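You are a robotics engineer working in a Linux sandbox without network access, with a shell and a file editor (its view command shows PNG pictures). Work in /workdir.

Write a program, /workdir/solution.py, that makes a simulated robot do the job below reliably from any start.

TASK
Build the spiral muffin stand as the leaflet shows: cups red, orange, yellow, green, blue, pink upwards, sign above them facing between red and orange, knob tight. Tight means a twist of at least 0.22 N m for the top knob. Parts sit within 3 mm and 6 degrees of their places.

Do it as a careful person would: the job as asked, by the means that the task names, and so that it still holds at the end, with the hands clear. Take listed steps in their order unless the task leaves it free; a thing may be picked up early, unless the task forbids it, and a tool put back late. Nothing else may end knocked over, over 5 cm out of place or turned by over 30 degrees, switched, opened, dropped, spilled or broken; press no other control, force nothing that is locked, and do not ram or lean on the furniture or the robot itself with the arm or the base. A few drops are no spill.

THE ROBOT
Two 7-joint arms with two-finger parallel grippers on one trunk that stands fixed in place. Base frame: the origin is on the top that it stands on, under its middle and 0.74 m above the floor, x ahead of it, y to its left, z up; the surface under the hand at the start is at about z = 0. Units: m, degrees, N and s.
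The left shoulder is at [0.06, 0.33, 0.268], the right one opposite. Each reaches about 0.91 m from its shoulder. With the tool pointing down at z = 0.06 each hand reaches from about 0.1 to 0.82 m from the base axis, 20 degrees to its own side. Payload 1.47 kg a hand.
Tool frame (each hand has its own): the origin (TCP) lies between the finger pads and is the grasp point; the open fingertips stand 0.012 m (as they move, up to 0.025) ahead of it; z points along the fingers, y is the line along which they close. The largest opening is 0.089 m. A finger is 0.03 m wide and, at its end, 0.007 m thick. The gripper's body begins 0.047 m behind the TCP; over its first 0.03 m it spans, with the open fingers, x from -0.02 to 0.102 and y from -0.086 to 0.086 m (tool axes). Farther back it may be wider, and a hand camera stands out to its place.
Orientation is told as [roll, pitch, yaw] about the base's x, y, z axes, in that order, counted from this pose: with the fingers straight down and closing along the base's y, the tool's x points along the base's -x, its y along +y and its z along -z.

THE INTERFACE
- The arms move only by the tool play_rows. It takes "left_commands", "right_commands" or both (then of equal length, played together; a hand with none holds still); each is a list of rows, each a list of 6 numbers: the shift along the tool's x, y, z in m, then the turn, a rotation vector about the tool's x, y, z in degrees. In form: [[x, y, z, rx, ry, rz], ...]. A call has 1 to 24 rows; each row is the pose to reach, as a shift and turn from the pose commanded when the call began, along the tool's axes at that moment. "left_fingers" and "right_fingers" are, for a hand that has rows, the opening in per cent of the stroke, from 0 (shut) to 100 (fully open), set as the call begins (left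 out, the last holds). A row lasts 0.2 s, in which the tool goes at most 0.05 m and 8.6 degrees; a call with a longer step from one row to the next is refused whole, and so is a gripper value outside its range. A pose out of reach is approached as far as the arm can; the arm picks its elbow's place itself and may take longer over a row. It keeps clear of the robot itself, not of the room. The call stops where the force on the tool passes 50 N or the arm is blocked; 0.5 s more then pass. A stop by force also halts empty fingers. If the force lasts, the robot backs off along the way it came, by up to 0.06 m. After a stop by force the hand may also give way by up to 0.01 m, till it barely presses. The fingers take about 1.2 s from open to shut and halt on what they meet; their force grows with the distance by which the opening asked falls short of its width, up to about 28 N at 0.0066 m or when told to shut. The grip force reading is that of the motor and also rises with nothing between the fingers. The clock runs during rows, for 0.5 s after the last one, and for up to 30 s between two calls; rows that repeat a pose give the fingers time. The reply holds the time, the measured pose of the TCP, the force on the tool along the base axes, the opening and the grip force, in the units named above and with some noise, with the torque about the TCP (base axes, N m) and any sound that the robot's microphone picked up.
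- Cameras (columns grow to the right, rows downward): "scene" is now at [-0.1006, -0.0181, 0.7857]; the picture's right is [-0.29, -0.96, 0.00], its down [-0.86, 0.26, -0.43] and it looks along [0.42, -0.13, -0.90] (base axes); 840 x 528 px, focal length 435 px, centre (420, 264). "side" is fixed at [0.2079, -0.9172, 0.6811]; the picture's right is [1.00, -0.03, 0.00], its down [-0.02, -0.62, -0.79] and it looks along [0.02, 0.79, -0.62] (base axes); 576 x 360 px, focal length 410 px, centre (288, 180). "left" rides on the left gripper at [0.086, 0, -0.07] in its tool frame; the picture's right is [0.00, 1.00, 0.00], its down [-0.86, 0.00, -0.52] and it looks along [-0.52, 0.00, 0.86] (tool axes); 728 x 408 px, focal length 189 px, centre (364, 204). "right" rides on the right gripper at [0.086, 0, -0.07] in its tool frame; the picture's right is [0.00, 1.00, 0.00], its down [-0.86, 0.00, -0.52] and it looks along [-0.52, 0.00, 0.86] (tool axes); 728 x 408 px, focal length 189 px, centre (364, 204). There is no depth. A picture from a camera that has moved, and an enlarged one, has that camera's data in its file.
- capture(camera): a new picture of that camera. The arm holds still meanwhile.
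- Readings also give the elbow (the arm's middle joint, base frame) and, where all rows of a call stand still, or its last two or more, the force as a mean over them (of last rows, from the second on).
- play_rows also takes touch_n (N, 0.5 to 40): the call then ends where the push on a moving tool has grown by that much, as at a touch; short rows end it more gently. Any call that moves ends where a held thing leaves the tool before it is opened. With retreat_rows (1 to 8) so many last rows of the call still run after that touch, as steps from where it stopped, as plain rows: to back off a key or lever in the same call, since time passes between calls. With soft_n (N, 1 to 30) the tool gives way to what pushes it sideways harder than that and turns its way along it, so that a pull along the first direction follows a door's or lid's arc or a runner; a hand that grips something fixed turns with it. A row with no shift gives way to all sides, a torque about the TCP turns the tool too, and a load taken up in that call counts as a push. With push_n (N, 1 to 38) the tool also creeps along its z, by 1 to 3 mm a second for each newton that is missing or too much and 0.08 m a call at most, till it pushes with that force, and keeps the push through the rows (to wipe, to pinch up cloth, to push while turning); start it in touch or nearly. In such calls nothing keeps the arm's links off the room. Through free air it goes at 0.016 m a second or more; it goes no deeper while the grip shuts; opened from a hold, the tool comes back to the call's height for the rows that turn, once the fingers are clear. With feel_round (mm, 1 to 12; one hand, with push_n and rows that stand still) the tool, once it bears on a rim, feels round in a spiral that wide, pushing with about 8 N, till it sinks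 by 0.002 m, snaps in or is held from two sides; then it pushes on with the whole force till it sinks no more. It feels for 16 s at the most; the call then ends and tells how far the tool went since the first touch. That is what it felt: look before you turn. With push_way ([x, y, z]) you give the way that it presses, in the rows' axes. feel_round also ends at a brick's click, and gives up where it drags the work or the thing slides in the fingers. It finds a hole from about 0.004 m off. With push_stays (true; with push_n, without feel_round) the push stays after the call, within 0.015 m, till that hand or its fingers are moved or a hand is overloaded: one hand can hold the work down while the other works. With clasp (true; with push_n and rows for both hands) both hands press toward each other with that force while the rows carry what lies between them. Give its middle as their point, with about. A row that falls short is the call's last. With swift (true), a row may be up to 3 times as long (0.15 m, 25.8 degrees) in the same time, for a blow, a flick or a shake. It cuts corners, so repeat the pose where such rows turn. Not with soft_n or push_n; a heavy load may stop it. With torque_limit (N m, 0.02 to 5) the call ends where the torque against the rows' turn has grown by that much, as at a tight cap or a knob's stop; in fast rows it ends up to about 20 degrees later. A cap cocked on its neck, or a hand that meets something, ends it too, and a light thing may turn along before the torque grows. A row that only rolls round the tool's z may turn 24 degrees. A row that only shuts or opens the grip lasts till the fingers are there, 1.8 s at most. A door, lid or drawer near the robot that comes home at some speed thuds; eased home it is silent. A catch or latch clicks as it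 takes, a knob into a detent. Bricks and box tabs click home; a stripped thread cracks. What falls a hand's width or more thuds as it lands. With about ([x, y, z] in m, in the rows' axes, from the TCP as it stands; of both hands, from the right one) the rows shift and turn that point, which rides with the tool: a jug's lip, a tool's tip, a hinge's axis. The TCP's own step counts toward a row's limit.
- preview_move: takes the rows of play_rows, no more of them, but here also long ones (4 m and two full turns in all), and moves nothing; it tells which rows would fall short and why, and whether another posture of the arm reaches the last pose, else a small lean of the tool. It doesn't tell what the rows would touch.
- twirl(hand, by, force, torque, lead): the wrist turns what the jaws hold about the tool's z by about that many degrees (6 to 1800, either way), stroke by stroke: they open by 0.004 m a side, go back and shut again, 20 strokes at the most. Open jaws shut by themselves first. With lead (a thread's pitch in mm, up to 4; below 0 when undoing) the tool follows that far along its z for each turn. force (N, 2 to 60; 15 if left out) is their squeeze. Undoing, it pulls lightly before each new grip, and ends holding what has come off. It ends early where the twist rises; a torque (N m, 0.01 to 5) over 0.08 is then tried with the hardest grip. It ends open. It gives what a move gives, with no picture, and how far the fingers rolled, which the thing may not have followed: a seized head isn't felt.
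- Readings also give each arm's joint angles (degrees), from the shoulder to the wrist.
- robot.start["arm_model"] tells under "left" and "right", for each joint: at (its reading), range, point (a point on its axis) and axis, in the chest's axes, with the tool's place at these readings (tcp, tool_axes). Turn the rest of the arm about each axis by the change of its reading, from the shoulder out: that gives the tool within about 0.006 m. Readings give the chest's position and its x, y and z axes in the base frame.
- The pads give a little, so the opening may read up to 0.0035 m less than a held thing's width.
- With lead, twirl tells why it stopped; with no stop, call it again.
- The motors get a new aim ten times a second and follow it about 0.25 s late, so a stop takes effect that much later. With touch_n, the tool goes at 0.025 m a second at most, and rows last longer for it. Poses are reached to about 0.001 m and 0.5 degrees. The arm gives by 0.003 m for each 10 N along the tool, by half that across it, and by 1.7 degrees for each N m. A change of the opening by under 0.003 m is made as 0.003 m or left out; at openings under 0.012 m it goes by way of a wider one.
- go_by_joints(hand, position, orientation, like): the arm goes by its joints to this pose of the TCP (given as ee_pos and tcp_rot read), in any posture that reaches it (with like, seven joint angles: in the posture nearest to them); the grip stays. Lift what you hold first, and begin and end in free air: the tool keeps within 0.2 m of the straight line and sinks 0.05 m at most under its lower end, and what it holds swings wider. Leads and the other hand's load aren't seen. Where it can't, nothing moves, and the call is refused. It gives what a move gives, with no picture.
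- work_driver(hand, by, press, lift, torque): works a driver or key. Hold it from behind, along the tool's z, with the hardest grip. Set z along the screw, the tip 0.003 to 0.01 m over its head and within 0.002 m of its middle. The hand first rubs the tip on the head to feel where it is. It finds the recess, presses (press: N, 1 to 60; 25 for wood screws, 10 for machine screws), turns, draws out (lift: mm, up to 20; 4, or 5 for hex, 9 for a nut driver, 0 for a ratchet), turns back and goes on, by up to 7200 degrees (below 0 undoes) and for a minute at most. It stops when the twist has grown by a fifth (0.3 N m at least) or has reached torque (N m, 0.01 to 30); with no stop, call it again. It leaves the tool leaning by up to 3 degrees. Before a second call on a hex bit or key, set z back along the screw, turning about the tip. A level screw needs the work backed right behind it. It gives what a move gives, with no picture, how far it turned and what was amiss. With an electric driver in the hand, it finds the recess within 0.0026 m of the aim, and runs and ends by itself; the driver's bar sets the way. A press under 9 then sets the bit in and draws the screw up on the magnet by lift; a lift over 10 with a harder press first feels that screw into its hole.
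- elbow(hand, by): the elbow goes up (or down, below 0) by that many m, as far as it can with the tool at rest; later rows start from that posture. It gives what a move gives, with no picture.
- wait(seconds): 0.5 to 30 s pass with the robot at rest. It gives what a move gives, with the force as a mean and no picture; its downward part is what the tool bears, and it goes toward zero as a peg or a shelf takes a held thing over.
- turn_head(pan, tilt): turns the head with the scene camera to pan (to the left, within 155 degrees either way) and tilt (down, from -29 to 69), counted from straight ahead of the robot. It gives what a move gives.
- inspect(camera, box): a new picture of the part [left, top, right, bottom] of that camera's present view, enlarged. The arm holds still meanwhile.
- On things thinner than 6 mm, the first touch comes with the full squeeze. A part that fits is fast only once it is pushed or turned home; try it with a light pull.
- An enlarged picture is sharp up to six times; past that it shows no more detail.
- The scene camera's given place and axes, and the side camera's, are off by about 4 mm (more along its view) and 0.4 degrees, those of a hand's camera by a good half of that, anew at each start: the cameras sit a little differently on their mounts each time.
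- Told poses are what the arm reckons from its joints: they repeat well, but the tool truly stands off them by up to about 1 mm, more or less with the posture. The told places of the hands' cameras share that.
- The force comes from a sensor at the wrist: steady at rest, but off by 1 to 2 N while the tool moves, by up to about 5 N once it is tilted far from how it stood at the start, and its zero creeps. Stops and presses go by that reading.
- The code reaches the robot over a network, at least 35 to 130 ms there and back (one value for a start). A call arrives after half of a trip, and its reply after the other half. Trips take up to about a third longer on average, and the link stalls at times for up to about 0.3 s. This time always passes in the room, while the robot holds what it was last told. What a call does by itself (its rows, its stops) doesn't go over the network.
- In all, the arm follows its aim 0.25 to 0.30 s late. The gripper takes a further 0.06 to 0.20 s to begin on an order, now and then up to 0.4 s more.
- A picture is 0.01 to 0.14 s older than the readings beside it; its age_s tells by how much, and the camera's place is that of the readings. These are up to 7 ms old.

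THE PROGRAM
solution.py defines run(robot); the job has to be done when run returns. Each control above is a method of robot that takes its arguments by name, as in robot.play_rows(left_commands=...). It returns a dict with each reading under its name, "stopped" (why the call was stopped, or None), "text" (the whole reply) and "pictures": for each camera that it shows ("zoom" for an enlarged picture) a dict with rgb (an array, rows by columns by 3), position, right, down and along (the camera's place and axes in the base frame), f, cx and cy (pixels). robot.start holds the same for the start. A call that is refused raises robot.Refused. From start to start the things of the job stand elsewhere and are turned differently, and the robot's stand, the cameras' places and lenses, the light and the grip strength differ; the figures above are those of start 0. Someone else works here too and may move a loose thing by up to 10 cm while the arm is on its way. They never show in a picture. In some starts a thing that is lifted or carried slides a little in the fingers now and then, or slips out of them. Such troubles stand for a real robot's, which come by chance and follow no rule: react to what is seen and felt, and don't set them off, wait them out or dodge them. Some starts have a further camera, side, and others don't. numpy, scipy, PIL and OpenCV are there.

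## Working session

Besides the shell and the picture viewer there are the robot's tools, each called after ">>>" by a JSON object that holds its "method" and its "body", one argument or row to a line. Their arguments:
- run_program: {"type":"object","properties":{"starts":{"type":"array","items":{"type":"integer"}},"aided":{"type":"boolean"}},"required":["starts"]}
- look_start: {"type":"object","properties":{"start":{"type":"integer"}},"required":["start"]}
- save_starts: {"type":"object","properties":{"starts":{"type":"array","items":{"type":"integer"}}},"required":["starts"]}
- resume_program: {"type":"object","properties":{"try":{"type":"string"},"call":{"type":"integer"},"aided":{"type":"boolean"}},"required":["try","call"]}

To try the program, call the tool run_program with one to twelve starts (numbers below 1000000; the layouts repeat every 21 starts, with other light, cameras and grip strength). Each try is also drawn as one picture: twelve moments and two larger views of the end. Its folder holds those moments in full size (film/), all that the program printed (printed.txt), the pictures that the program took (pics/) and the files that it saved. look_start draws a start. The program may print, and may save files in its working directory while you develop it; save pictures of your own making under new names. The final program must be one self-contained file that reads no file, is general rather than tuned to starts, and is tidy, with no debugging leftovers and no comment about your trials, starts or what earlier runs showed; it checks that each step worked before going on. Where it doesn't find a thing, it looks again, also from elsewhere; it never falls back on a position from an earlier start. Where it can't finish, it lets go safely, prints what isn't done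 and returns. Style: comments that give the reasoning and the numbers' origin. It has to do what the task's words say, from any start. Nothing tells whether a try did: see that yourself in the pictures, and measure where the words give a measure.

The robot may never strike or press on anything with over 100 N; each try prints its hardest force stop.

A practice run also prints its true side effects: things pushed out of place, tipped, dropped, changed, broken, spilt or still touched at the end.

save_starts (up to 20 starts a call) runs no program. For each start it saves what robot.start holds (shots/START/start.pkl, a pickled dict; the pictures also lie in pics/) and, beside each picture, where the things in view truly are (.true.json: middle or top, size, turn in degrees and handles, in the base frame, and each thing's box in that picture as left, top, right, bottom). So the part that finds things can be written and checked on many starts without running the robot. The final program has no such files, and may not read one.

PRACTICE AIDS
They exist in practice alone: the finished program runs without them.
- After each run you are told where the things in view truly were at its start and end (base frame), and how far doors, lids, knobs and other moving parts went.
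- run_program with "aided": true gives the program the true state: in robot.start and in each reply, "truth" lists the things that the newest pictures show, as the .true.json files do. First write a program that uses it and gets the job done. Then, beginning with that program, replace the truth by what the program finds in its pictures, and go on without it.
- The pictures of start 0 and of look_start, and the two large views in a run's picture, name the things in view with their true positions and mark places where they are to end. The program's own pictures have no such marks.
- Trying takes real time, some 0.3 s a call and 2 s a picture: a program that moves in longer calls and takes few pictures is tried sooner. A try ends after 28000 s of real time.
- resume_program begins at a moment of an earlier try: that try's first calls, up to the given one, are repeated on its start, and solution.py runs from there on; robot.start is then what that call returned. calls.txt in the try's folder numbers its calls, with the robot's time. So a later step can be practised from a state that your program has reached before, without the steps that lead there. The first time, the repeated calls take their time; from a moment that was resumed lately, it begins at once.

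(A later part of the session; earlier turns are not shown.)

```bash
cd /workdir; cat src/d_arm.py src/e_room.py
```

```text
# ---------------------------------------------------------------------------------------------
# The arms: where their links are, and which joint angles reach a pose.
# ---------------------------------------------------------------------------------------------
# Capsules round the right arm's links as pictures show them: the joint that carries it (from 0),
# its two ends from that joint with the arm upright, and its radius, in mm. The left is mirrored.
CAPSULES = [
    (0, (0, 0, -250), (0, 0, 0), 47), (0, (0, 0, 0), (0, 100, 0), 48),
    (1, (0, 100, 30), (0, 100, 110), 45), (1, (0, 100, 110), (0, 0, 110), 47), (1, (0, 0, 110), (0, 0, 200), 47),
    (2, (0, 0, -90), (52, 0, 0), 48), (2, (52, 0, 0), (52, -90, 0), 44),
    (3, (0, -90, 0), (-78, -90, 80), 40), (3, (-78, -90, 80), (-78, 0, 80), 44), (3, (-78, 0, 80), (-78, 0, 180), 44),
    (4, (0, 0, -160), (0, 0, -130), 42), (4, (0, 0, -130), (0, -70, -60), 35),
    (4, (0, -70, -60), (0, -70, 0), 36), (4, (0, -70, 0), (0, 0, 0), 40),
    (5, (0, 0, 0), (-76, 0, 0), 42), (5, (-76, 0, -10), (-76, 0, 0), 40)]


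def balls_along(a, b, radius):
    """A capsule as balls, three quarters of their radius apart (metres from millimetres)."""
    count = int(np.ceil(np.linalg.norm(np.subtract(b, a)) / (0.75 * radius))) + 1
    return np.c_[np.linspace(a, b, count), np.full(count, radius)] / 1000


def turns_about(axis, angles):
    """Rotation matrices about one unit axis, for an array of angles."""
    cross = np.cross(np.eye(3), axis)
    angles = np.radians(angles)[..., None, None]
    return np.eye(3) + np.sin(angles) * cross + (1 - np.cos(angles)) * (cross @ cross)


class Arm:
    def __init__(self, model, chest):
        # Turn the told chain back, joint by joint, to the upright arm at which all readings are 0.
        points, axes = np.array(model["point"]) + chest, unit(np.array(model["axis"]))
        tcp, tool = np.array(model["tcp"]) + chest, np.array(model["tool_axes"]).T
        for i, reading in enumerate(model["at"]):
            back = turns_about(axes[i], -reading)
            points[i + 1:] = (points[i + 1:] - points[i]) @ back.T + points[i]
            axes[i + 1:] = axes[i + 1:] @ back.T
            tcp, tool = back @ (tcp - points[i]) + points[i], back @ tool
        self.shoulder, self.axes, self.tool = points[0], axes.round(), tool.round()
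        self.offsets = np.diff(np.r_[points, [tcp]], axis=0) * (1, 0, 1)
        self.low, self.high = np.array(model["range"]).T
        self.hand = self.axes[0, 2]  # +1 for the right arm, -1 for its mirror image
        balls = [balls_along(a, b, radius) * (1, self.hand, 1, 1) for _, a, b, radius in CAPSULES]
        self.links = np.repeat([capsule[0] for capsule in CAPSULES], [len(b) for b in balls])
        self.centres, self.radii = np.concatenate(balls)[:, :3], np.concatenate(balls)[:, 3]

    def frames(self, joints):
        """For rows of joint angles: the poses of the seven links and of the tool."""
        joints = np.atleast_2d(joints)
        frames = np.tile(np.eye(4), (len(joints), 8, 1, 1))
        axes, place = np.eye(3), self.shoulder
        for i in range(7):
            axes = axes @ turns_about(self.axes[i], joints[:, i])
            frames[:, i, :3, :3], frames[:, i, :3, 3] = axes, place
            place = place + axes @ self.offsets[i]
        frames[:, 7, :3, :3], frames[:, 7, :3, 3] = axes @ self.tool, place
        return frames

    def balls(self, frames):
        own = frames[:, self.links]
        return (own[..., :3, :3] @ self.centres[..., None])[..., 0] + own[..., :3, 3]

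    def apart(self, one, other):
        """How far the links lie apart in two postures."""
        return np.linalg.norm(np.subtract(*self.balls(self.frames(np.array([one, other])))), axis=1).max()

    def slack(self, joints):
        """Degrees to the nearest end of a joint's range, a stretched elbow or a straight wrist
        (where the arm loses a direction). The elbow's offsets make it stretched at 23 degrees."""
        ends = np.minimum(joints - self.low, self.high - joints).min(-1)
        return np.minimum(ends, np.minimum(joints[..., 3] - 35, np.abs(joints[..., 5]) + 5))

    def postures(self, tools):
        """Joint angles that reach these tool poses, and the index of the pose for each.

        The spare joint is taken to be the last one. Its angle fixes the wrist point, whose
        distance from the shoulder fixes the elbow's angle; the arm then swivels about the line
        between them until the forearm is square to the wrist's axis (two ways)."""
        index, last, way = (grid.ravel() for grid in np.meshgrid(
            np.arange(len(tools)), np.arange(-165, 166, 5.0), (-1, 1), indexing="ij"))
        flange = tools[index, :3, :3] @ self.tool.T
        wrist = flange @ turns_about(self.axes[6], -last)
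        line = tools[index, :3, 3] - flange @ self.offsets[6] - wrist @ self.offsets[5] - self.shoulder
        upper, fore = self.offsets[:3].sum(0), self.offsets[3:5].sum(0)
        cosine = ((line ** 2).sum(1) - upper @ upper - fore @ fore) / (2 * np.hypot(*upper[::2]) * np.hypot(*fore[::2]))
        elbow = np.degrees(np.arccos(cosine.clip(-1, 1)) + np.arctan2(*upper[::2]) - np.arctan2(*fore[::2]))
        bend = turns_about(self.axes[3], elbow)
        own = unit(upper + bend @ fore)
        own = np.stack([own, np.broadcast_to(self.axes[3], own.shape), np.cross(own, self.axes[3])], 2)
        forearm = (bend[:, None, :, 2] @ own)[:, 0]
        line, hinge = unit(line), wrist[:, :, 1]
        along = (line * hinge).sum(1)
        swivel = -forearm[:, 0] * along / (forearm[:, 2] * np.sqrt(1 - along ** 2) + 1e-12)
        first = unit(hinge - along[:, None] * line)
        third = swivel[:, None] * first + (way * np.sqrt((1 - swivel ** 2).clip(0)))[:, None] * np.cross(line, first)
        found = (np.abs(cosine) < 1) & (np.abs(swivel) < 1)
        top = (np.stack([line, np.cross(third, line), third], 2) @ own.transpose(0, 2, 1))[found]
        rest = (top @ bend[found]).transpose(0, 2, 1) @ wrist[found]
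        joints = np.degrees(np.c_[
            np.arctan2(top[:, 1, 2], top[:, 0, 2]), np.arccos(top[:, 2, 2].clip(-1, 1)),
            np.arctan2(top[:, 2, 1], -top[:, 2, 0]), np.radians(elbow[found]),
            np.arctan2(-rest[:, 0, 1], rest[:, 1, 1]), np.arctan2(-rest[:, 2, 0], rest[:, 2, 2])])
        joints = np.c_[joints * (self.hand, 1, self.hand, 1, self.hand, 1), last[found]]
        # The upper arm lies the same with the shoulder turned half round and bent the other way.
        joints = np.r_[joints, wrap(joints * (1, -1, 1, 1, 1, 1, 1) + (180, 0, 180, 0, 0, 0, 0))]
        return joints, np.tile(index[found], 2)

    def follow(self, joints, tools):
        """The joint angles after rows to these nearby poses: the arm takes the least joint motion.
        A pose that is missed by 2 mm or more gives angles out of every range."""
        for _ in range(4):
            frames = self.frames(joints)
            axes = (frames[:, :7, :3, :3] @ self.axes[..., None])[..., 0]
            levers = frames[:, 7:, :3, 3] - frames[:, :7, :3, 3]
            rates = np.concatenate([np.cross(axes, levers), axes], 2)
            twist = Rotation.from_matrix(tools[:, :3, :3] @ frames[:, 7, :3, :3].transpose(0, 2, 1))
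            miss = np.c_[tools[:, :3, 3] - frames[:, 7, :3, 3], twist.as_rotvec()]
            step = rates @ np.linalg.solve(rates.transpose(0, 2, 1) @ rates + 1e-5 * np.eye(6), miss[..., None])
            joints = joints + np.degrees(step[..., 0]).clip(-20, 20)
        return np.where(np.abs(miss).max(1, keepdims=True) < 0.002, joints, 360.0)


# ---------------------------------------------------------------------------------------------
# The room: the robot keeps clear of itself only, so every move is checked here first.
# ---------------------------------------------------------------------------------------------
FAR = 0.04  # wider gaps are all the same to the planner
CELL, CORNER, CELLS = 0.01, np.array([-0.4, -1.2, 0.0]), (140, 240, 46)  # the map of clutter
BENT = 6  # with a straighter shoulder a pose does not tell its first and third joint apart
TALLEST = 0.35  # the leaflet, 0.3 m high, is the tallest thing on the table


def gap_to(points, solids):
    """Distance to solids: upright cylinders (middle, radius, half height), padded by a sixth number."""
    offset = points - solids[..., :3]
    side = np.hypot(offset[..., 0], offset[..., 1]) - solids[..., 3]
    rise = np.abs(offset[..., 2]) - solids[..., 4]
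    return np.hypot(side.clip(0), rise.clip(0)) + np.maximum(side, rise).clip(None, 0) - solids[..., 5]


def as_solids(centres, radii):
    return np.concatenate([centres, np.broadcast_to(np.c_[0 * radii, 0 * radii, radii], centres.shape)], -1)


def least_gap(centres, radii, solids):
    """For each row of balls, the least gap to the solids (one set for all rows, or one each)."""
    solids = np.broadcast_to(solids, (len(centres),) + solids.shape[-2:])
    middle = centres.mean(1, keepdims=True)
    spread = (np.linalg.norm(centres - middle, axis=2) + radii).max(1, keepdims=True)
    rows, near = np.nonzero(gap_to(middle, solids) < spread + FAR)
    gaps = np.full(len(centres), FAR)
    for at in range(0, len(rows), 4000):
        row, solid = rows[at:at + 4000], near[at:at + 4000]
        np.minimum.at(gaps, row, (gap_to(centres[row], solids[row, solid, None]) - radii).min(1))
    return gaps


def carry(poses, points):
    """Points (one set, or one for each pose) carried by each of the poses."""
    return points @ poses[:, :3, :3].transpose(0, 2, 1) + poses[:, None, :3, 3]


# The trunk as pictures show it: the mast, the head, the pedestal and the plate on it.
TRUNK = np.r_[balls_along((0, 0, 120), (-170, 0, 750), 30), balls_along((-180, 0, 790), (-110, 0, 790), 60)]
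TRUNK = np.r_[as_solids(TRUNK[:, :3], TRUNK[:, 3]), [(0, 0, 0.05, 0.052, 0.05, 0)],
              [(x, 0, 0.105, 0.03, 0.018, 0) for x in np.linspace(-0.08, 0.055, 8)]]
SHY = np.array([0, 0, 0, 0, 0, 0.018])  # the robot halts a hand 20 to 27 mm from a column or the other arm


class Room:
    def __init__(self, rig):
        self.rig, self.arms = rig, rig.arms
        self.parts = []  # all that is known to stand on the table or on the stand
        self.rests = {hand: rig.joints(hand) for hand in HANDS}  # each arm's posture while the other moves
        self.barred = {hand: [] for hand in HANDS}  # tool poses that the robot turned out not to reach
        self.random = np.random.default_rng(0)
        plinths = [(*arm.shoulder[:2], 0.006, 0.063, 0.006, 0) for arm in self.arms.values()]
        sockets = [(arm.shoulder[0] - 0.065, arm.shoulder[1], 0.03, 0.03, 0.03, 0) for arm in self.arms.values()]
        self.trunk = np.r_[TRUNK, plinths, sockets]
        self.set_clutter(np.zeros(CELLS[:2]))

    def now(self):
        """The room with the arms where they stand, in place of where they rest."""
        room = copy.copy(self)
        room.rests = {hand: self.rig.joints(hand) for hand in HANDS}
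        return room

    def set_clutter(self, heights):
        """Takes the heights of all that is no part of the job: tins, leaflet, walls."""
        self.heights = heights
        free = (np.arange(CELLS[2]) + 0.5) * CELL > heights[..., None]
        self.clutter = np.ones(CELLS) if free.all() else (ndimage.distance_transform_edt(free) - 0.5) * CELL

    def clutter_gap(self, centres, radii):
        cells = np.moveaxis((centres - CORNER) / CELL - 0.5, -1, 0)
        return (ndimage.map_coordinates(self.clutter, cells, order=1, mode="nearest") - radii).min(-1)

    def solids(self, spared=()):
        return np.concatenate([np.empty((0, 6))] + [part.solids() for part in self.parts if part not in spared])

    def body(self, hand, joints):
        """That arm's links and its open hand, as solids."""
        arm, balls = self.arms[hand], hand_balls(STROKE)
        frames = arm.frames(joints)
        return as_solids(arm.balls(frames)[0], arm.radii), as_solids(apply(frames[0, 7], balls[:, :3]), balls[:, 3])

    def others(self, hand):
        """The robot without that arm. Aloft, where the arms only swing, the robot keeps 12 mm further off."""
        solids = np.r_[self.trunk, np.concatenate(self.body(OTHER[hand], self.rests[OTHER[hand]])) + SHY]
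        solids[solids[:, 2] > 0.38, 5] += 0.012
        return solids

    def hand_gaps(self, hand, tools, opening, load, spared=(), rise=0.0):
        """Gaps of the hand and its load (points in the tool frame) to the room and to the rest of
        the robot, on the whole way straight up by rise."""
        sweep = np.array([0, 0, -rise / 2, 0, rise / 2, 0])
        solids, others = self.solids(spared) + sweep, self.others(hand) + sweep
        balls = hand_balls(opening)
        centres, radii = carry(tools, balls[:, :3]), balls[:, 3]
        room = np.minimum(least_gap(centres, radii, solids), self.clutter_gap(centres, radii))
        if load is not None:
            # A part may pass closer than the hand may: the kit leaves it little more room itself.
            points, column = carry(tools, load), np.r_[self.arms[hand].shoulder[:2], 0.15, 0.047, 0.16, 0]
            gap = least_gap(points, 0.0, np.r_[solids, others, [column + sweep]])
            room = np.minimum(room, np.minimum(gap, self.clutter_gap(points, 0.0)) + 0.005)
        return room, least_gap(centres, radii, others)

    def link_gaps(self, hand, joints, opening, load=None):
        """Gaps of the arm's links to the room and to the robot, the arm's own hand included."""
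        arm, solids, others = self.arms[hand], self.solids(), self.others(hand)
        frames = arm.frames(joints)
        centres = arm.balls(frames)
        swings = (arm.links > 0) | (arm.centres[:, 1] != 0)  # all but the column
        own = as_solids(centres, arm.radii) + SHY * ~swings[:, None]
        room = np.minimum(self.clutter_gap(centres[:, swings], arm.radii[swings]),
                          (centres[:, swings, 2] - arm.radii[swings]).min(1))
        robot = np.full(len(frames), FAR)
        for links, behind in (((0,), -1), ((1,), -1), ((2, 3), 0), ((4, 5), 1)):
            group = swings & np.isin(arm.links, links)
            balls = centres[:, group], arm.radii[group]
            gap = least_gap(*balls, solids)
            if links == (0,):  # the shoulder keeps to one circle, so 12 mm are as good as 30 elsewhere
                gap = np.maximum(gap, 10 * gap - 0.09)
            room = np.minimum(room, gap)
            robot = np.minimum(robot, least_gap(*balls, others))
            robot = np.minimum(robot, least_gap(*balls, own[:, arm.links <= behind]))
        balls = hand_balls(opening)
        off_wrist = own[:, (arm.links < 4) | (arm.centres[:, 2] < -0.09)]
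        robot = np.minimum(robot, least_gap(carry(frames[:, 7], balls[:, :3]), balls[:, 3], off_wrist))
        if load is not None:
            room = np.minimum(room, least_gap(carry(frames[:, 7], load), -0.008, own[:, swings & (arm.links < 4)]))
        return room, robot

    def posture_costs(self, hand, joints, opening, load=None):
        """Low for roomy postures, endless for those under the margins. The links keep 12 mm from
        the room, since the arm's posture is foreseen only to a degree or two."""
        room, robot = self.link_gaps(hand, joints, opening, load)
        slack = self.arms[hand].slack(joints)
        costs = 3 * np.exp(-room / 0.012) + 2 * np.exp(-robot / 0.012) + 2 * np.exp(-slack.clip(0) / 12)
        costs += 0.1 * ((joints[:, [0, 2, 4]] / (120, 90, 60)) ** 2).sum(1)  # an untwisted arm is preferred
        return np.where((room > 0.012) & (robot > 0.004) & (slack > 8), costs, np.inf)

    def visits(self, hand, goals, rise, opening, loads=None, spared=()):
        """For each tool pose: the cost of coming straight down to it from rise above, and the
        joint angles to begin with. The hand may touch the spared parts."""
        arm = self.arms[hand]
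        room, robot = self.hand_gaps(hand, goals, opening, loads, spared, rise)
        overhung = np.minimum(*self.hand_gaps(hand, goals, opening, loads, spared, rise + 0.12)) < 0  # hard to get at
        hand_costs = 3 * np.exp(-room / 0.008) + 2 * np.exp(-robot / 0.012) + 0.7 * overhung
        for pose in self.barred[hand]:
            robot[alike(goals, pose, 0.02)] = 0
        fits = np.flatnonzero((room > 0.004) & (robot > 0.004))
        best, entries = np.full(len(goals), np.inf), np.zeros((len(goals), 7))
        joints, index = arm.postures(goals[fits])
        usable = (arm.slack(joints) > 8) & (joints[:, 5] > 0) & (np.abs(joints[:, 0]) < 150)
        joints, index = joints[usable], fits[index[usable]]
        if not len(index):
            return best, entries
        costs = self.posture_costs(hand, joints, opening)
        order = np.lexsort((costs, index))
        rank = np.arange(len(order)) - np.searchsorted(index[order], index[order])
        keep = order[np.isin(rank, (0, 1, 3, 6)) & np.isfinite(costs[order])]  # a few unlike ones for each goal
        joints, index, costs = joints[keep], index[keep], costs[keep]
        for height in np.linspace(0, rise, int(np.ceil(rise / 0.045)) + 1)[1:] if len(keep) else ():
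            joints = arm.follow(joints, goals[index] + pose_of((0, 0, height)) - np.eye(4))
            costs = np.maximum(costs, self.posture_costs(hand, joints, opening, None if loads is None else loads[index]))
        costs += 2 * np.exp(-(joints[:, 1] / (1.5 * BENT)) ** 2) + np.where(np.abs(joints[:, 1]) < BENT / 2, np.inf, 0)
        for i in np.argsort(-costs):
            best[index[i]], entries[index[i]] = costs[i] + hand_costs[index[i]], joints[i]
        return best, entries

    def descends(self, hand, goal, opening):
        """Whether the links stay clear of the room as the arm goes straight to the goal from where it stands."""
        joints, arm = self.rig.joints(hand)[None], self.arms[hand]
        for place in np.linspace(self.rig.tool(hand)[:3, 3], goal[:3, 3], 6)[1:]:
            joints = arm.follow(joints, pose_of(place, goal[:3, :3])[None])
            if arm.slack(joints)[0] < 0 or self.link_gaps(hand, joints, opening)[0][0] < 0.005:
                return False
        return True

    def route(self, hand, start, goal, opening, load=None, berth=0.01):
        """Joint angles between which the arm can go straight, from the start to the goal; or None."""
        arm = self.arms[hand]
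        levers = np.array([1.0, 1.0, 0.7, 0.7, 0.4, 0.5, 0.25])  # how far each joint swings the hand

        def gaps(joints):
            tools = arm.frames(joints)[:, 7]
            room, robot = np.minimum(self.hand_gaps(hand, tools, opening, load), self.link_gaps(hand, joints, opening, load))
            lowest = carry(tools, hand_balls(opening)[:, :3] if load is None else load)[..., 2].min(1)
            return np.c_[np.minimum(room, lowest - 0.015), robot, -0.04 * tools[:, 2, 2]]

        ends = np.array([start, goal])
        at_ends = gaps(ends) - 0.002

        def free(joints):
            """30 mm from the room and berth from the robot, with the fingers pointing downwards;
            near an end that has less, the margin grows from there."""
            away = np.linalg.norm((joints[:, None] - ends) * levers, axis=2)
            margins = (at_ends + 0.0003 * away[..., None]).min(1).clip(None, (0.03, berth, 0.012))
            return (gaps(joints) > margins).all(1) & (np.minimum(joints - arm.low, arm.high - joints) > 0).all(1)

        def passable(a, b):
            """Coarsely first, as most ways fail; then at every 1.5 degrees."""
            way = np.linspace(a, b, int(np.linalg.norm((b - a) * levers) / 1.5) + 3)
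            return free(way[4::8]).all() and free(way).all() if len(way) > 16 else free(way).all()

        def grow(tree):
            """Adds branches to a tree of ways: short moves of the tool, mostly upwards, with some
            change of posture, each as far as it is free."""
            stems = [tree[i] for i in (len(tree) * self.random.random(12) ** 0.5).astype(int)]
            roots = np.array([stem[-1] for stem in stems])
            tools = arm.frames(roots)[:, 7]
            tools[:, :3, 3] += self.random.normal((0, 0, 0.05), (0.05, 0.05, 0.03), (12, 3))
            aims = arm.follow(roots + self.random.normal(0, 10, roots.shape), tools)
            aims = np.where(aims < 360, aims, roots + self.random.normal(0, 20, roots.shape))
            ways = np.linspace(roots, roots + (aims - roots).clip(-30, 30), 21, axis=1)
            reached = np.cumprod(free(ways.reshape(-1, 7)).reshape(12, -1), axis=1).sum(1) - 1
            return [stem + [way[last]] for stem, way, last in zip(stems, ways, reached) if last > 6 and abs(way[last, 1]) > BENT]

        # Two trees of ways grow from the ends till a straight way joins them; then corners are cut.
        trees, new = ([[start]], [[goal]]), [[start]]
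        for side in itertools.islice(itertools.cycle((0, 1)), 60):
            for branch in new:
                nearest = min(trees[1 - side], key=lambda other: np.linalg.norm((other[-1] - branch[-1]) * levers))
                if passable(branch[-1], nearest[-1]):
                    way, cut = (branch + nearest[::-1])[::1 - 2 * side], [0]
                    while cut[-1] < len(way) - 1:
                        further = range(len(way) - 1, cut[-1] + 1, -1)
                        cut.append(next((i for i in further if passable(way[cut[-1]], way[i])), cut[-1] + 1))
                    return np.array(way)[cut]
            new = grow(trees[1 - side])
            trees[1 - side].extend(new)
        return None
```

```bash
cd /workdir; cat src/f_view.py src/f_yfind.py src/g_rig.py
```

```text
# ---------------------------------------------------------------------------------------------
# Pictures. Colours count as logarithms (lightness, red over green, yellow over blue) and against
# the table's wood, so that neither a camera's brightness nor its cast matters.
# ---------------------------------------------------------------------------------------------
MIX = np.float32([[1 / 3, 1 / 3, 1 / 3], [1, -1, 0], [0.5, 0.5, -1]])
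TINTS = [  # medians of each material, some also under glare; brass counts as yellow
    ("wood", 0, 0, 0), ("cream", 0.55, -0.18, -0.29), ("grey", 0, -0.26, -0.39), ("black", -0.65, -0.27, -0.38),
    ("yellow", -0.1, 0.01, 0.55), ("yellow", -0.6, 0.17, 0.6), ("orange", -0.3, 0.36, 0.62),
    ("red", -0.2, 0.58, 0.04), ("red", 0, 0.36, -0.08), ("pink", 0.1, 0.28, -0.32),
    ("green", -0.3, -0.62, -0.15), ("green", 0, -0.47, -0.22), ("blue", 0, -0.45, -0.85)]
TINT_WEIGHTS = np.float32([0.35, 1.6, 1.0])  # shade changes lightness most, and red over green least


def sample(image, pixels):
    """The image at a two-dimensional array of pixel positions."""
    return cv2.remap(image, pixels.astype(np.float32), None, cv2.INTER_LINEAR, borderMode=cv2.BORDER_REPLICATE)


class View:
    def __init__(self, picture, camera, mount=np.zeros(6), wood=None):
        self.camera, self.rgb = camera, picture["rgb"]
        self.smooth = cv2.GaussianBlur(self.rgb.astype(np.float32) + 10, (0, 0), 1.2)
        self.colours = cv2.transform(np.log(self.smooth), MIX)
        self.size = np.array(self.rgb.shape[1::-1])
        self.f, self.centre = picture["f"], np.array([picture["cx"], picture["cy"]]) - 0.5
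        axes = np.c_[picture["right"], picture["down"], picture["along"]]
        self.told = pose_of(picture["position"], Rotation.from_matrix(axes).as_matrix())
        self.pose = self.told @ nudge(mount)
        self.blockers, self.balls = [], np.empty((0, 6))  # shapes with their poses; the robot's links
        self.tool, self.fields, self.sightings = None, {}, {}
        self.wood = self.find_wood() if wood is None else wood

    def from_tool(self):
        """A hand's view in its tool's frame, in which the fingers and their load stand still."""
        own = copy.copy(self)
        own.pose, own.balls = inverse(self.tool) @ self.pose, self.balls[:0]
        own.blockers = [(shape, inverse(self.tool) @ pose) for shape, pose in self.blockers]
        return own

    def pixels(self, local):
        return self.centre + self.f * local[..., :2] / np.maximum(local[..., 2:], 1e-4)

    def project(self, points):
        return self.pixels(apply(inverse(self.pose), points))

    def scale(self, point):
        """Pixels to a metre at that point."""
        return self.f / max(apply(inverse(self.pose), point)[2], 0.02)

    def sees(self, points, blockers=()):
        pixels, eye = self.project(points), self.pose[:3, 3]
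        seen = ((pixels > 3) & (pixels < self.size - 4)).all(1)
        for shape, pose in [*self.blockers, *blockers]:
            seen[seen] = ~shape.hides(apply(inverse(pose), points[seen]), apply(inverse(pose), eye))
        if len(self.balls):
            sight, centres = points[seen] - eye, self.balls[:, :3] - eye
            along, length = unit(sight) @ centres.T, np.linalg.norm(sight, axis=1, keepdims=True)
            crossed = (centres ** 2).sum(1) - along ** 2 < self.balls[:, 5] ** 2
            seen[seen] = ~(crossed & (along > 0) & (along < length)).any(1)
        return seen

    def edges(self, shape, pose):
        """The shape's edge points in view (own frame), their pixels, and the edges' normals there."""
        points, tangents = shape.edges(apply(inverse(pose), self.pose[:3, 3]))
        seen = self.sees(apply(pose, points))
        points, tangents = points[seen], tangents[seen]
        pixels = self.project(apply(pose, points))
        along = unit(self.project(apply(pose, points + 1e-4 * tangents)) - pixels)
        return points, pixels, along[:, ::-1] * (-1, 1)

    def match(self, pixels, normals, reach):
        """Along each normal, within reach: the offset to the likeliest edge, and its steepness."""
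        steps = np.arange(-reach - 2, reach + 3.0)
        across, aside = pixels[:, None] + steps[:, None] * normals[:, None], (normals[:, ::-1] * (2, -2))[:, None]
        profile = sum(sample(self.smooth, across + side * aside) for side in (-1, 0, 1))
        profile = profile / profile.mean(1, keepdims=True) @ MIX.T  # a logarithm would draw edges to their dark side
        slope = np.linalg.norm(profile[:, 2:] - profile[:, :-2], axis=2) / 2
        before, here, after, steps = slope[:, :-2], slope[:, 1:-1], slope[:, 2:], steps[2:-2]
        worth = np.sqrt(here * (here >= before) * (here > after)) * np.exp(-0.7 * (steps / reach) ** 2)
        best = np.arange(len(worth)), worth.argmax(1)
        top = 0.5 * (before - after)[best] / np.minimum((before - 2 * here + after)[best], -1e-9)
        return steps[best[1]] + top.clip(-0.5, 0.5), here[best] * (worth[best] > 0)

    def field(self, shrink):
        """The picture's edges at a smaller size: for each pixel the cosine and sine of twice their
        direction, fading for slopes under 0.04 a pixel, which the wood's grain stays below."""
        if shrink not in self.fields:
            small = cv2.GaussianBlur(self.colours, (0, 0), 0.8 * shrink - 0.7)[::shrink, ::shrink]
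            down, right = np.gradient(small, axis=(0, 1))
            twice = np.dstack([(right ** 2 - down ** 2).sum(2), 2 * (right * down).sum(2)])
            self.fields[shrink] = twice / ((right ** 2 + down ** 2).sum(2, keepdims=True) + 0.04 ** 2)
        return self.fields[shrink]

    def find_wood(self):
        """The colour of the table's middle, from what is brownish there."""
        grid = np.mgrid[0.1:0.5:0.01, -0.6:0.6:0.01, 0:1].reshape(3, -1).T
        colours = sample(self.colours, self.project(grid[self.sees(grid)])[None])[0]
        return np.median(colours[(np.abs(colours[:, 1:] - (0.21, 0.42)) < (0.14, 0.25)).all(1)], 0)

    def tints(self):
        """Each pixel's material. The wood's sheen and shade are followed across the picture."""
        known = np.float32([tint[1:] for tint in TINTS])
        colours = self.colours - self.wood
        for _ in range(2):
            bare = np.exp(-(((colours * TINT_WEIGHTS)[::8, ::8] / 0.14) ** 2).sum(2, keepdims=True))
            drift = cv2.GaussianBlur(np.dstack([colours[::8, ::8] * bare, bare]), (0, 0), 5)
            colours = colours - cv2.resize(drift[..., :3] / (drift[..., 3:] + 0.03), tuple(self.size))
        nearest = (colours @ (known * TINT_WEIGHTS ** 2).T - ((known * TINT_WEIGHTS) ** 2).sum(1) / 2).argmax(2)
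        return nearest.astype(np.uint8)

    def painted(self, paints, points):
        """For each point: 1 where the picture shows one of these materials."""
        table = np.float32([tint[0] in paints for tint in TINTS])
        pixels = self.project(points).round().astype(int)
        inside = ((pixels >= 0) & (pixels < self.size)).all(-1)
        columns, rows = np.moveaxis(pixels.clip(0, self.size - 1), -1, 0)
        return table[self.tints[rows, columns]] * inside

    def shows(self, part):
        """The share of the part that is in view."""
        return self.sees(apply(part.pose, part.kind.shape.points[::5])).mean()


def search(view, shape, poses, reach, step, plane=np.eye(3)[:2]):
    """Shifts each pose within reach along the plane's two axes. Gives the one at which the
    shape's edges lie best on the picture's, after its score, which runs up to 1."""
    shrink = int(max(1, round(view.scale(poses[0][:3, 3]) * step / 1.5)))
    field = view.field(shrink)
    steps = np.linspace(-reach, reach, 2 * int(reach / step) + 1)
    shifts = np.array(list(itertools.product(steps, steps))) @ plane
    best = 0.0, poses[0]
    for pose in poses:
        points, _, normals = view.edges(shape, pose)
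        if len(points) >= 20:
            keep = np.linspace(0, len(points) - 1, min(len(points), 200)).astype(int)
            (cos, sin), pixels = normals[keep].T, view.project(apply(pose, points[keep]) + shifts[:, None])
            scores = (sample(field, pixels / shrink) * np.c_[cos ** 2 - sin ** 2, 2 * cos * sin]).sum(2).mean(1)
            best = max(best, (scores.max(), shifted(pose, shifts[scores.argmax()])), key=lambda pair: pair[0])
    return best


def refine(views, shape, pose, play, reach=0.002, mount_play=np.zeros(6)):
    """Fits a shape to the edges in the views. play tells how far its shift and turn may be off
    (0 keeps one as it is), mount_play the same for the camera's mount. Gives the pose and the
    change of the mount."""
    play, change = np.r_[play, mount_play], np.zeros(12)
    free = np.flatnonzero(play)

    def relative(view, change):
        return inverse(view.pose @ nudge(change[6:])) @ pose @ nudge(change[:6])

    for narrowing in (1, 1, 0.6, 0.35, 0.2, 0.1, 0.1):
        normal, pull = np.eye(len(free)), -change[free] / play[free]
        for view in views:
            points, pixels, normals = view.edges(shape, view.pose @ relative(view, change))
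            if not len(points):
                continue
            window = max(3, int(narrowing * reach * view.scale(apply(pose, points.mean(0)))))
            offsets, slopes = view.match(pixels, normals, window)
            moved = [view.pixels(apply(relative(view, change + 0.01 * play * (np.arange(12) == i)), points)) for i in free]
            rates = 100 * ((np.array(moved) - pixels) * normals).sum(2).T
            # Faint and far-off edges count little. Neighbours along an edge err together, so
            # each counts as good to 3 pixels only.
            weights = slopes ** 2 / (slopes ** 2 + 0.03 ** 2) / (1 + (offsets / (0.35 * window)) ** 2) / 3 ** 2
            normal += rates.T @ (weights[:, None] * rates)
            pull += rates.T @ (weights * offsets)
        change[free] += play[free] * np.linalg.solve(normal, pull)
    return pose @ nudge(change[:6]), change[6:]


def support(view, shape, pose):
    """The share of a shape's edges that the picture has too, within 0.2 mm or two pixels. A true
    fit gets 0.5 to 1; bare wood gives about 0.15."""
    points, pixels, normals = view.edges(shape, pose)
    if len(points) < 10:
        return 0.0
    window = max(3, int(0.0003 * view.scale(apply(pose, points.mean(0)))))
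    offsets, slopes = view.match(pixels, normals, window)
    return np.mean((slopes > 0.015) & (np.abs(offsets) < 0.6 * window))


def fit_held(view, shape, frame, keyed):
    """Fits a load in the tool's frame; frame is where it was gripped, with z upwards. Between the
    pads it can pivot and slide. The camera sees badly how far off it is, so a slide other than
    straight down is believed only if it fits much better."""
    play, fits = np.array([0.0005, 0.0008, 0.0005, 0.1, 0.3, 0.3 * keyed]), []
    pivots = [frame @ pose_of(axes=turn("y", angle)) for angle in range(-16, 17, 2)]
    for poses, reach, plane, doubt in (([frame], 0, (0, 0), 0), (pivots, 0.012, (0, 1), 0.06), (pivots, 0.008, (1, 1), 0.2)):
        pose = search(view, shape, poses, reach, 0.0006, (frame[:3, :3:2] * plane).T)[1]
        pose = refine([view], shape, pose, play * (1, 1, 1, 1, 1 + 10 * doubt, 1))[0]
        fits.append((support(view, shape, pose) - doubt, pose))
    return max(fits, key=lambda fit: fit[0])


def on_table(kind, shift, angle):
    """The play of a thing that stands flat."""
    return np.array([shift, shift, 0, 0, 0, angle if kind.period else 0])


def paints_of(name):
    """The materials that a thing shows. Glare makes dark things look paler, and brass mirrors the red tin."""
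    special = {"foot": ("grey", "cream", "black"), "arm": ("cream",), "sign": ("black", "grey")}
    return special.get(name, (name.split()[0],) if name.split()[0] in COLOURS else ("yellow", "orange", "red"))


RING = heading(np.arange(0, 360, 30.0))


@functools.cache
def probes_of(kind):
    """Points on a kind's top, and points on the table 9 mm outside it."""
    tops = np.concatenate([RING * 0.7 * r + (x, y, h) for x, y, r, h in kind.bulk]) / 1000
    margin = np.concatenate([RING * (r + 9) + (x, y, 0) for x, y, r, _ in kind.bulk]) / 1000
    return tops, margin[gap_to(margin[:, None], Part("", kind, np.eye(4)).solids()).min(1) > 0.007]


def likeness(view, part):
    """How well a view bears out a part on the table: its edges lie on the picture's, it has its
    colour, and bare table lies round it. True parts score 0.6 to 0.95."""
    kind, pose, (tops, margin) = part.kind, part.pose, probes_of(part.kind)
    margin = apply(pose, margin[~kind.shape.hides(margin, apply(inverse(pose), view.pose[:3, 3]))])
    bare = view.painted(["wood"], margin[view.sees(margin)])
    shares = view.painted(paints_of(part.name), apply(pose, tops)).mean(), bare.sum() / (len(bare) + 1), view.shows(part)
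    score = search(view, kind.shape, [pose], 0, 0.0015)[0] * np.prod(np.minimum(1, np.divide(shares, (0.6, 0.65, 0.8))))
    if kind in (THICK, THIN, KNOB, ARM):
        # A hole, a third darker than its rim or more, tells a collar from the knob and a hub from a peg.
        middle, rim = (np.median(sample(view.colours, view.project(apply(pose, RING * r + kind.height * UP))[None])[0, :, 0])
                       for r in (0.003, 0.0115))
        score *= 1 if (rim - middle > 0.2) == (kind is not KNOB) else 0.5
    return score


def spot(view, name):
    """All that might be the named thing, standing on the table, as (score, part). Patches of its
    colour propose places, and its edges settle them."""
    kind, paints, cell, found = KIT[name], paints_of(name), 0.003, []
    radius, (tops, margin) = kind.bulk[0][2] / 1000, probes_of(kind)
    grid = np.moveaxis(np.mgrid[-0.1:0.8:cell, -0.95:0.95:cell, 0:1], 0, -1)[:, :, 0]
    patch = np.float32(ndimage.binary_fill_holes(view.painted(paints, grid + 0.7 * kind.height * UP)))
    patch = cv2.GaussianBlur(patch, (0, 0), 0.6 * radius / cell)
    around = cv2.GaussianBlur(view.painted(["wood"], grid), (0, 0), (radius + 0.015) / cell)
    seeds = grid[(patch == ndimage.maximum_filter(patch, int(radius / cell))) & (patch > 0.3) & (around > 0.25)]
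    turns = np.arange(0, kind.period or 1, 6.0 if kind.period > 60 else 20.0)
    for seed in seeds[view.sees(seeds + kind.height * UP)]:
        poses = np.array([upright(*seed, yaw) for yaw in turns])
        shares = view.painted(paints, carry(poses, tops)).mean(1) * view.painted(["wood"], carry(poses, margin)).mean(1)
        if shares.max() > 0.2:
            score, pose = search(view, kind.shape, poses[shares > shares.max() - 0.2], 0.008 + 0.3 * radius, 0.0015)
            if score > 0.25:
                part = Part(name, kind, refine([view], kind.shape, pose, on_table(kind, 0.005, 10), 0.004)[0])
                found.append((likeness(view, part), part))
    return found


def take_stock(views, names):
    """Finds the named things (a name may repeat) on the table; those not seen are left out.
    All views that show a place vote on it, and the likeliest thing takes it."""
    ranked, found, names = [], [], list(names)
    for name in sorted(set(names)):
        for view in views:
            if name not in view.sightings:
                view.sightings[name] = spot(view, name)
        sightings = [view.sightings[name] for view in views]
        for score, part in itertools.chain(*sightings):
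            votes = [max([vote for vote, other in seen if apart(other.pose, part.pose) < 0.015], default=0)
                     for view, seen in zip(views, sightings) if view.shows(part) > 0.8]
            ranked.append((np.mean(votes + [score]), part))
    for score, part in sorted(ranked, key=lambda pair: -pair[0]):
        overlaps = any(gap_to(part.solids()[:, None, :3], other.solids()).min() < 0.002 for other in found)
        if score > 0.45 and part.name in names and not overlaps:
            found.append(part)
            names.remove(part.name)
    return found


def map_clutter(views, parts):
    """The heights of what is not known by its shape: wherever no view shows bare table, something
    as tall as the leaflet may stand. A wall runs right behind the table; at its ends the arms may
    overhang it by 0.2 m."""
    grid = np.moveaxis(np.mgrid[:CELLS[0], :CELLS[1], :1], 0, -1)[:, :, 0] * CELL + CORNER + (CELL / 2, CELL / 2, 0)
    bare, seen = np.zeros((2,) + CELLS[:2], bool)
    large = [(part.kind.shape, part.pose) for part in parts if part.kind in (TIN, FOOT)]
    for view in views:
        shown = view.sees(grid.reshape(-1, 3), large).reshape(seen.shape)
        bare |= ndimage.binary_opening(shown & (view.painted(["wood"], grid) > 0), np.ones((2, 2)))
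        seen |= shown
    for part in parts:
        bare |= gap_to(grid[:, :, None], part.solids()).min(2) < 0.015
    x, y = grid[:, 0, 0], grid[0, :, 1]
    along = y[bare[(x > 0) & (x < 0.5)].sum(0) > 15]  # the table: rows and columns with 0.15 m of wood
    depth = x[bare[:, (y > along[0]) & (y < along[-1])].sum(1) > 15][-1]
    on_it = (x > 0)[:, None] & (y > along[0] + 0.03) & (y < along[-1] - 0.03)
    covered = ndimage.binary_opening(seen & ~bare & on_it, np.ones((5, 5)))
    heights = TALLEST * ndimage.binary_closing(covered, np.ones((7, 7)))  # some print looks like wood
    heights[x > depth] = heights[:, (y < along[0] - 0.2) | (y > along[-1] + 0.2)] = np.inf
    return heights


# ---------------------------------------------------------------------------------------------
# The robot's controls and readings, in terms of poses.
# ---------------------------------------------------------------------------------------------
STRAY = 0.025  # the links may lie this far from where they were planned: swings leave them 30 mm


class Trouble(Exception):
    """A step did not work out; it may be tried again in another way."""


class NoWay(Trouble):
    """The robot would not make a move, or no free way was found for it. Nothing was touched."""


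class Rig:
    def __init__(self, robot):
        self.robot, self.state = robot, dict(robot.start)
        chest = np.array(robot.start["chest position"])
        self.arms = {hand: Arm(robot.start["arm_model"][hand], chest) for hand in HANDS}
        self.lenses = {camera: View(picture, camera) for camera, picture in robot.start["pictures"].items()}
        self.eyes = {hand: inverse(self.tool(hand)) @ self.lenses[hand].told for hand in HANDS}
        self.mounts = {camera: np.zeros(6) for camera in self.lenses}  # errors of the told places

    def call(self, control, **arguments):
        """Gives the reason why the call was stopped, or None."""
        try:
            self.state.update({"stopped": None, **getattr(self.robot, control)(**arguments)})
        except self.robot.Refused as refusal:
            raise NoWay(f"{control} was refused: {refusal}") from None
        return self.state["stopped"]

    def tool(self, hand):
        return pose_of(self.state[hand + "_ee_pos"], turn("xyz", self.state[hand + "_tcp_rot"]) @ TOOL_DOWN)

    def joints(self, hand):
        return np.array(self.state[hand + "_joint angles"])

    def width(self, hand):
        return self.state[hand + "_width"]

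    def opening(self, hand):
        return round(self.width(hand), 3)

    def force(self, hand):
        return np.array(self.state[hand + "_wrist_force"])

    def rows(self, hand, target, step):
        """A straight line of rows. They count from the commanded pose; reckoning them from the
        measured one takes out the arm's steady error."""
        change = change_of(inverse(self.tool(hand)) @ target)
        count = int(np.ceil(max(np.linalg.norm(change[:3]) / step, np.linalg.norm(change[3:]) / 6, 1e-6)))
        return np.linspace(0, change, min(count, 23) + 1)[1:].tolist()

    def glide(self, hand, target, step=0.025, **options):
        rows = self.rows(hand, target, step)
        return self.call("play_rows", **{hand + "_commands": rows + rows[-1:]}, **options)

    def reaches(self, hand, target):
        self.call("preview_move", **{hand + "_commands": self.rows(hand, target, 0.025)})
        return "fall short" not in self.state["text"]

    def jaws(self, hand, opening):
        self.call("play_rows", **{hand + "_commands": [[0.0] * 6], hand + "_fingers": min(100.0, 100 * opening / STROKE)})

    def swing(self, hand, start, goal):
        """Goes straight in joint angles, in pieces so short that the tool's way is nearly straight
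        too; a piece that the robot refuses is halved. Tells whether the arm took up the postures
        that were asked."""
        tools, span = self.arms[hand].frames(np.linspace(start, goal, 3))[:, 7], np.abs(goal - start).max()
        if np.linalg.norm(tools[1, :3, 3] - tools[::2, :3, 3].mean(0)) < 0.04 and span < 75:
            angles = Rotation.from_matrix(tools[2, :3, :3] @ TOOL_DOWN).as_euler("xyz", degrees=True)
            try:
                stop = self.call("go_by_joints", hand=hand, position=tools[2, :3, 3].tolist(),
                                 orientation=angles.tolist(), like=goal.tolist())
            except NoWay:
                trace("   REFUSED swing", hand, start.round(), goal.round())
                if span < 15:
                    return False
            else:
                trace_swing(hand, goal, self.joints(hand))
                if stop:
                    raise Trouble(f"the {hand} arm was stopped on its way: {stop}")
                return self.arms[hand].apart(self.joints(hand), goal) < STRAY
        middle = max((start + share * (goal - start) for share in (0.5, 0.42, 0.58, 0.35, 0.65)),
                     key=lambda joints: min(abs(joints[1]), BENT))
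        return self.swing(hand, start, middle) and self.swing(hand, middle, goal)

    def photo(self, camera, points=None, margin=0.0):
        """A new picture; a hand's can be enlarged till it just shows these points with a margin."""
        lens = self.lenses[camera]
        if points is None:
            self.call("capture", camera=camera)
            return View(self.state["pictures"][camera], camera, self.mounts[camera], lens.wood)
        local = apply(inverse(self.tool(camera) @ self.eyes[camera]), np.atleast_2d(points))
        # Things look larger towards the edge of a wide picture; detail ends at six times.
        border = margin * lens.f * np.linalg.norm(local, axis=1, keepdims=True) / local[:, 2:] ** 2
        low, high = (lens.pixels(local) - border).min(0), (lens.pixels(local) + border).max(0)
        half = np.clip(max((high - low) / lens.size), 1 / 6, 1) * lens.size / 2
        middle = ((low + high) / 2).clip(half, lens.size - half)
        self.call("inspect", camera=camera, box=np.r_[middle - half, middle + half].round().astype(int).tolist())
        return View(self.state["pictures"]["zoom"], camera, self.mounts[camera], lens.wood)
```

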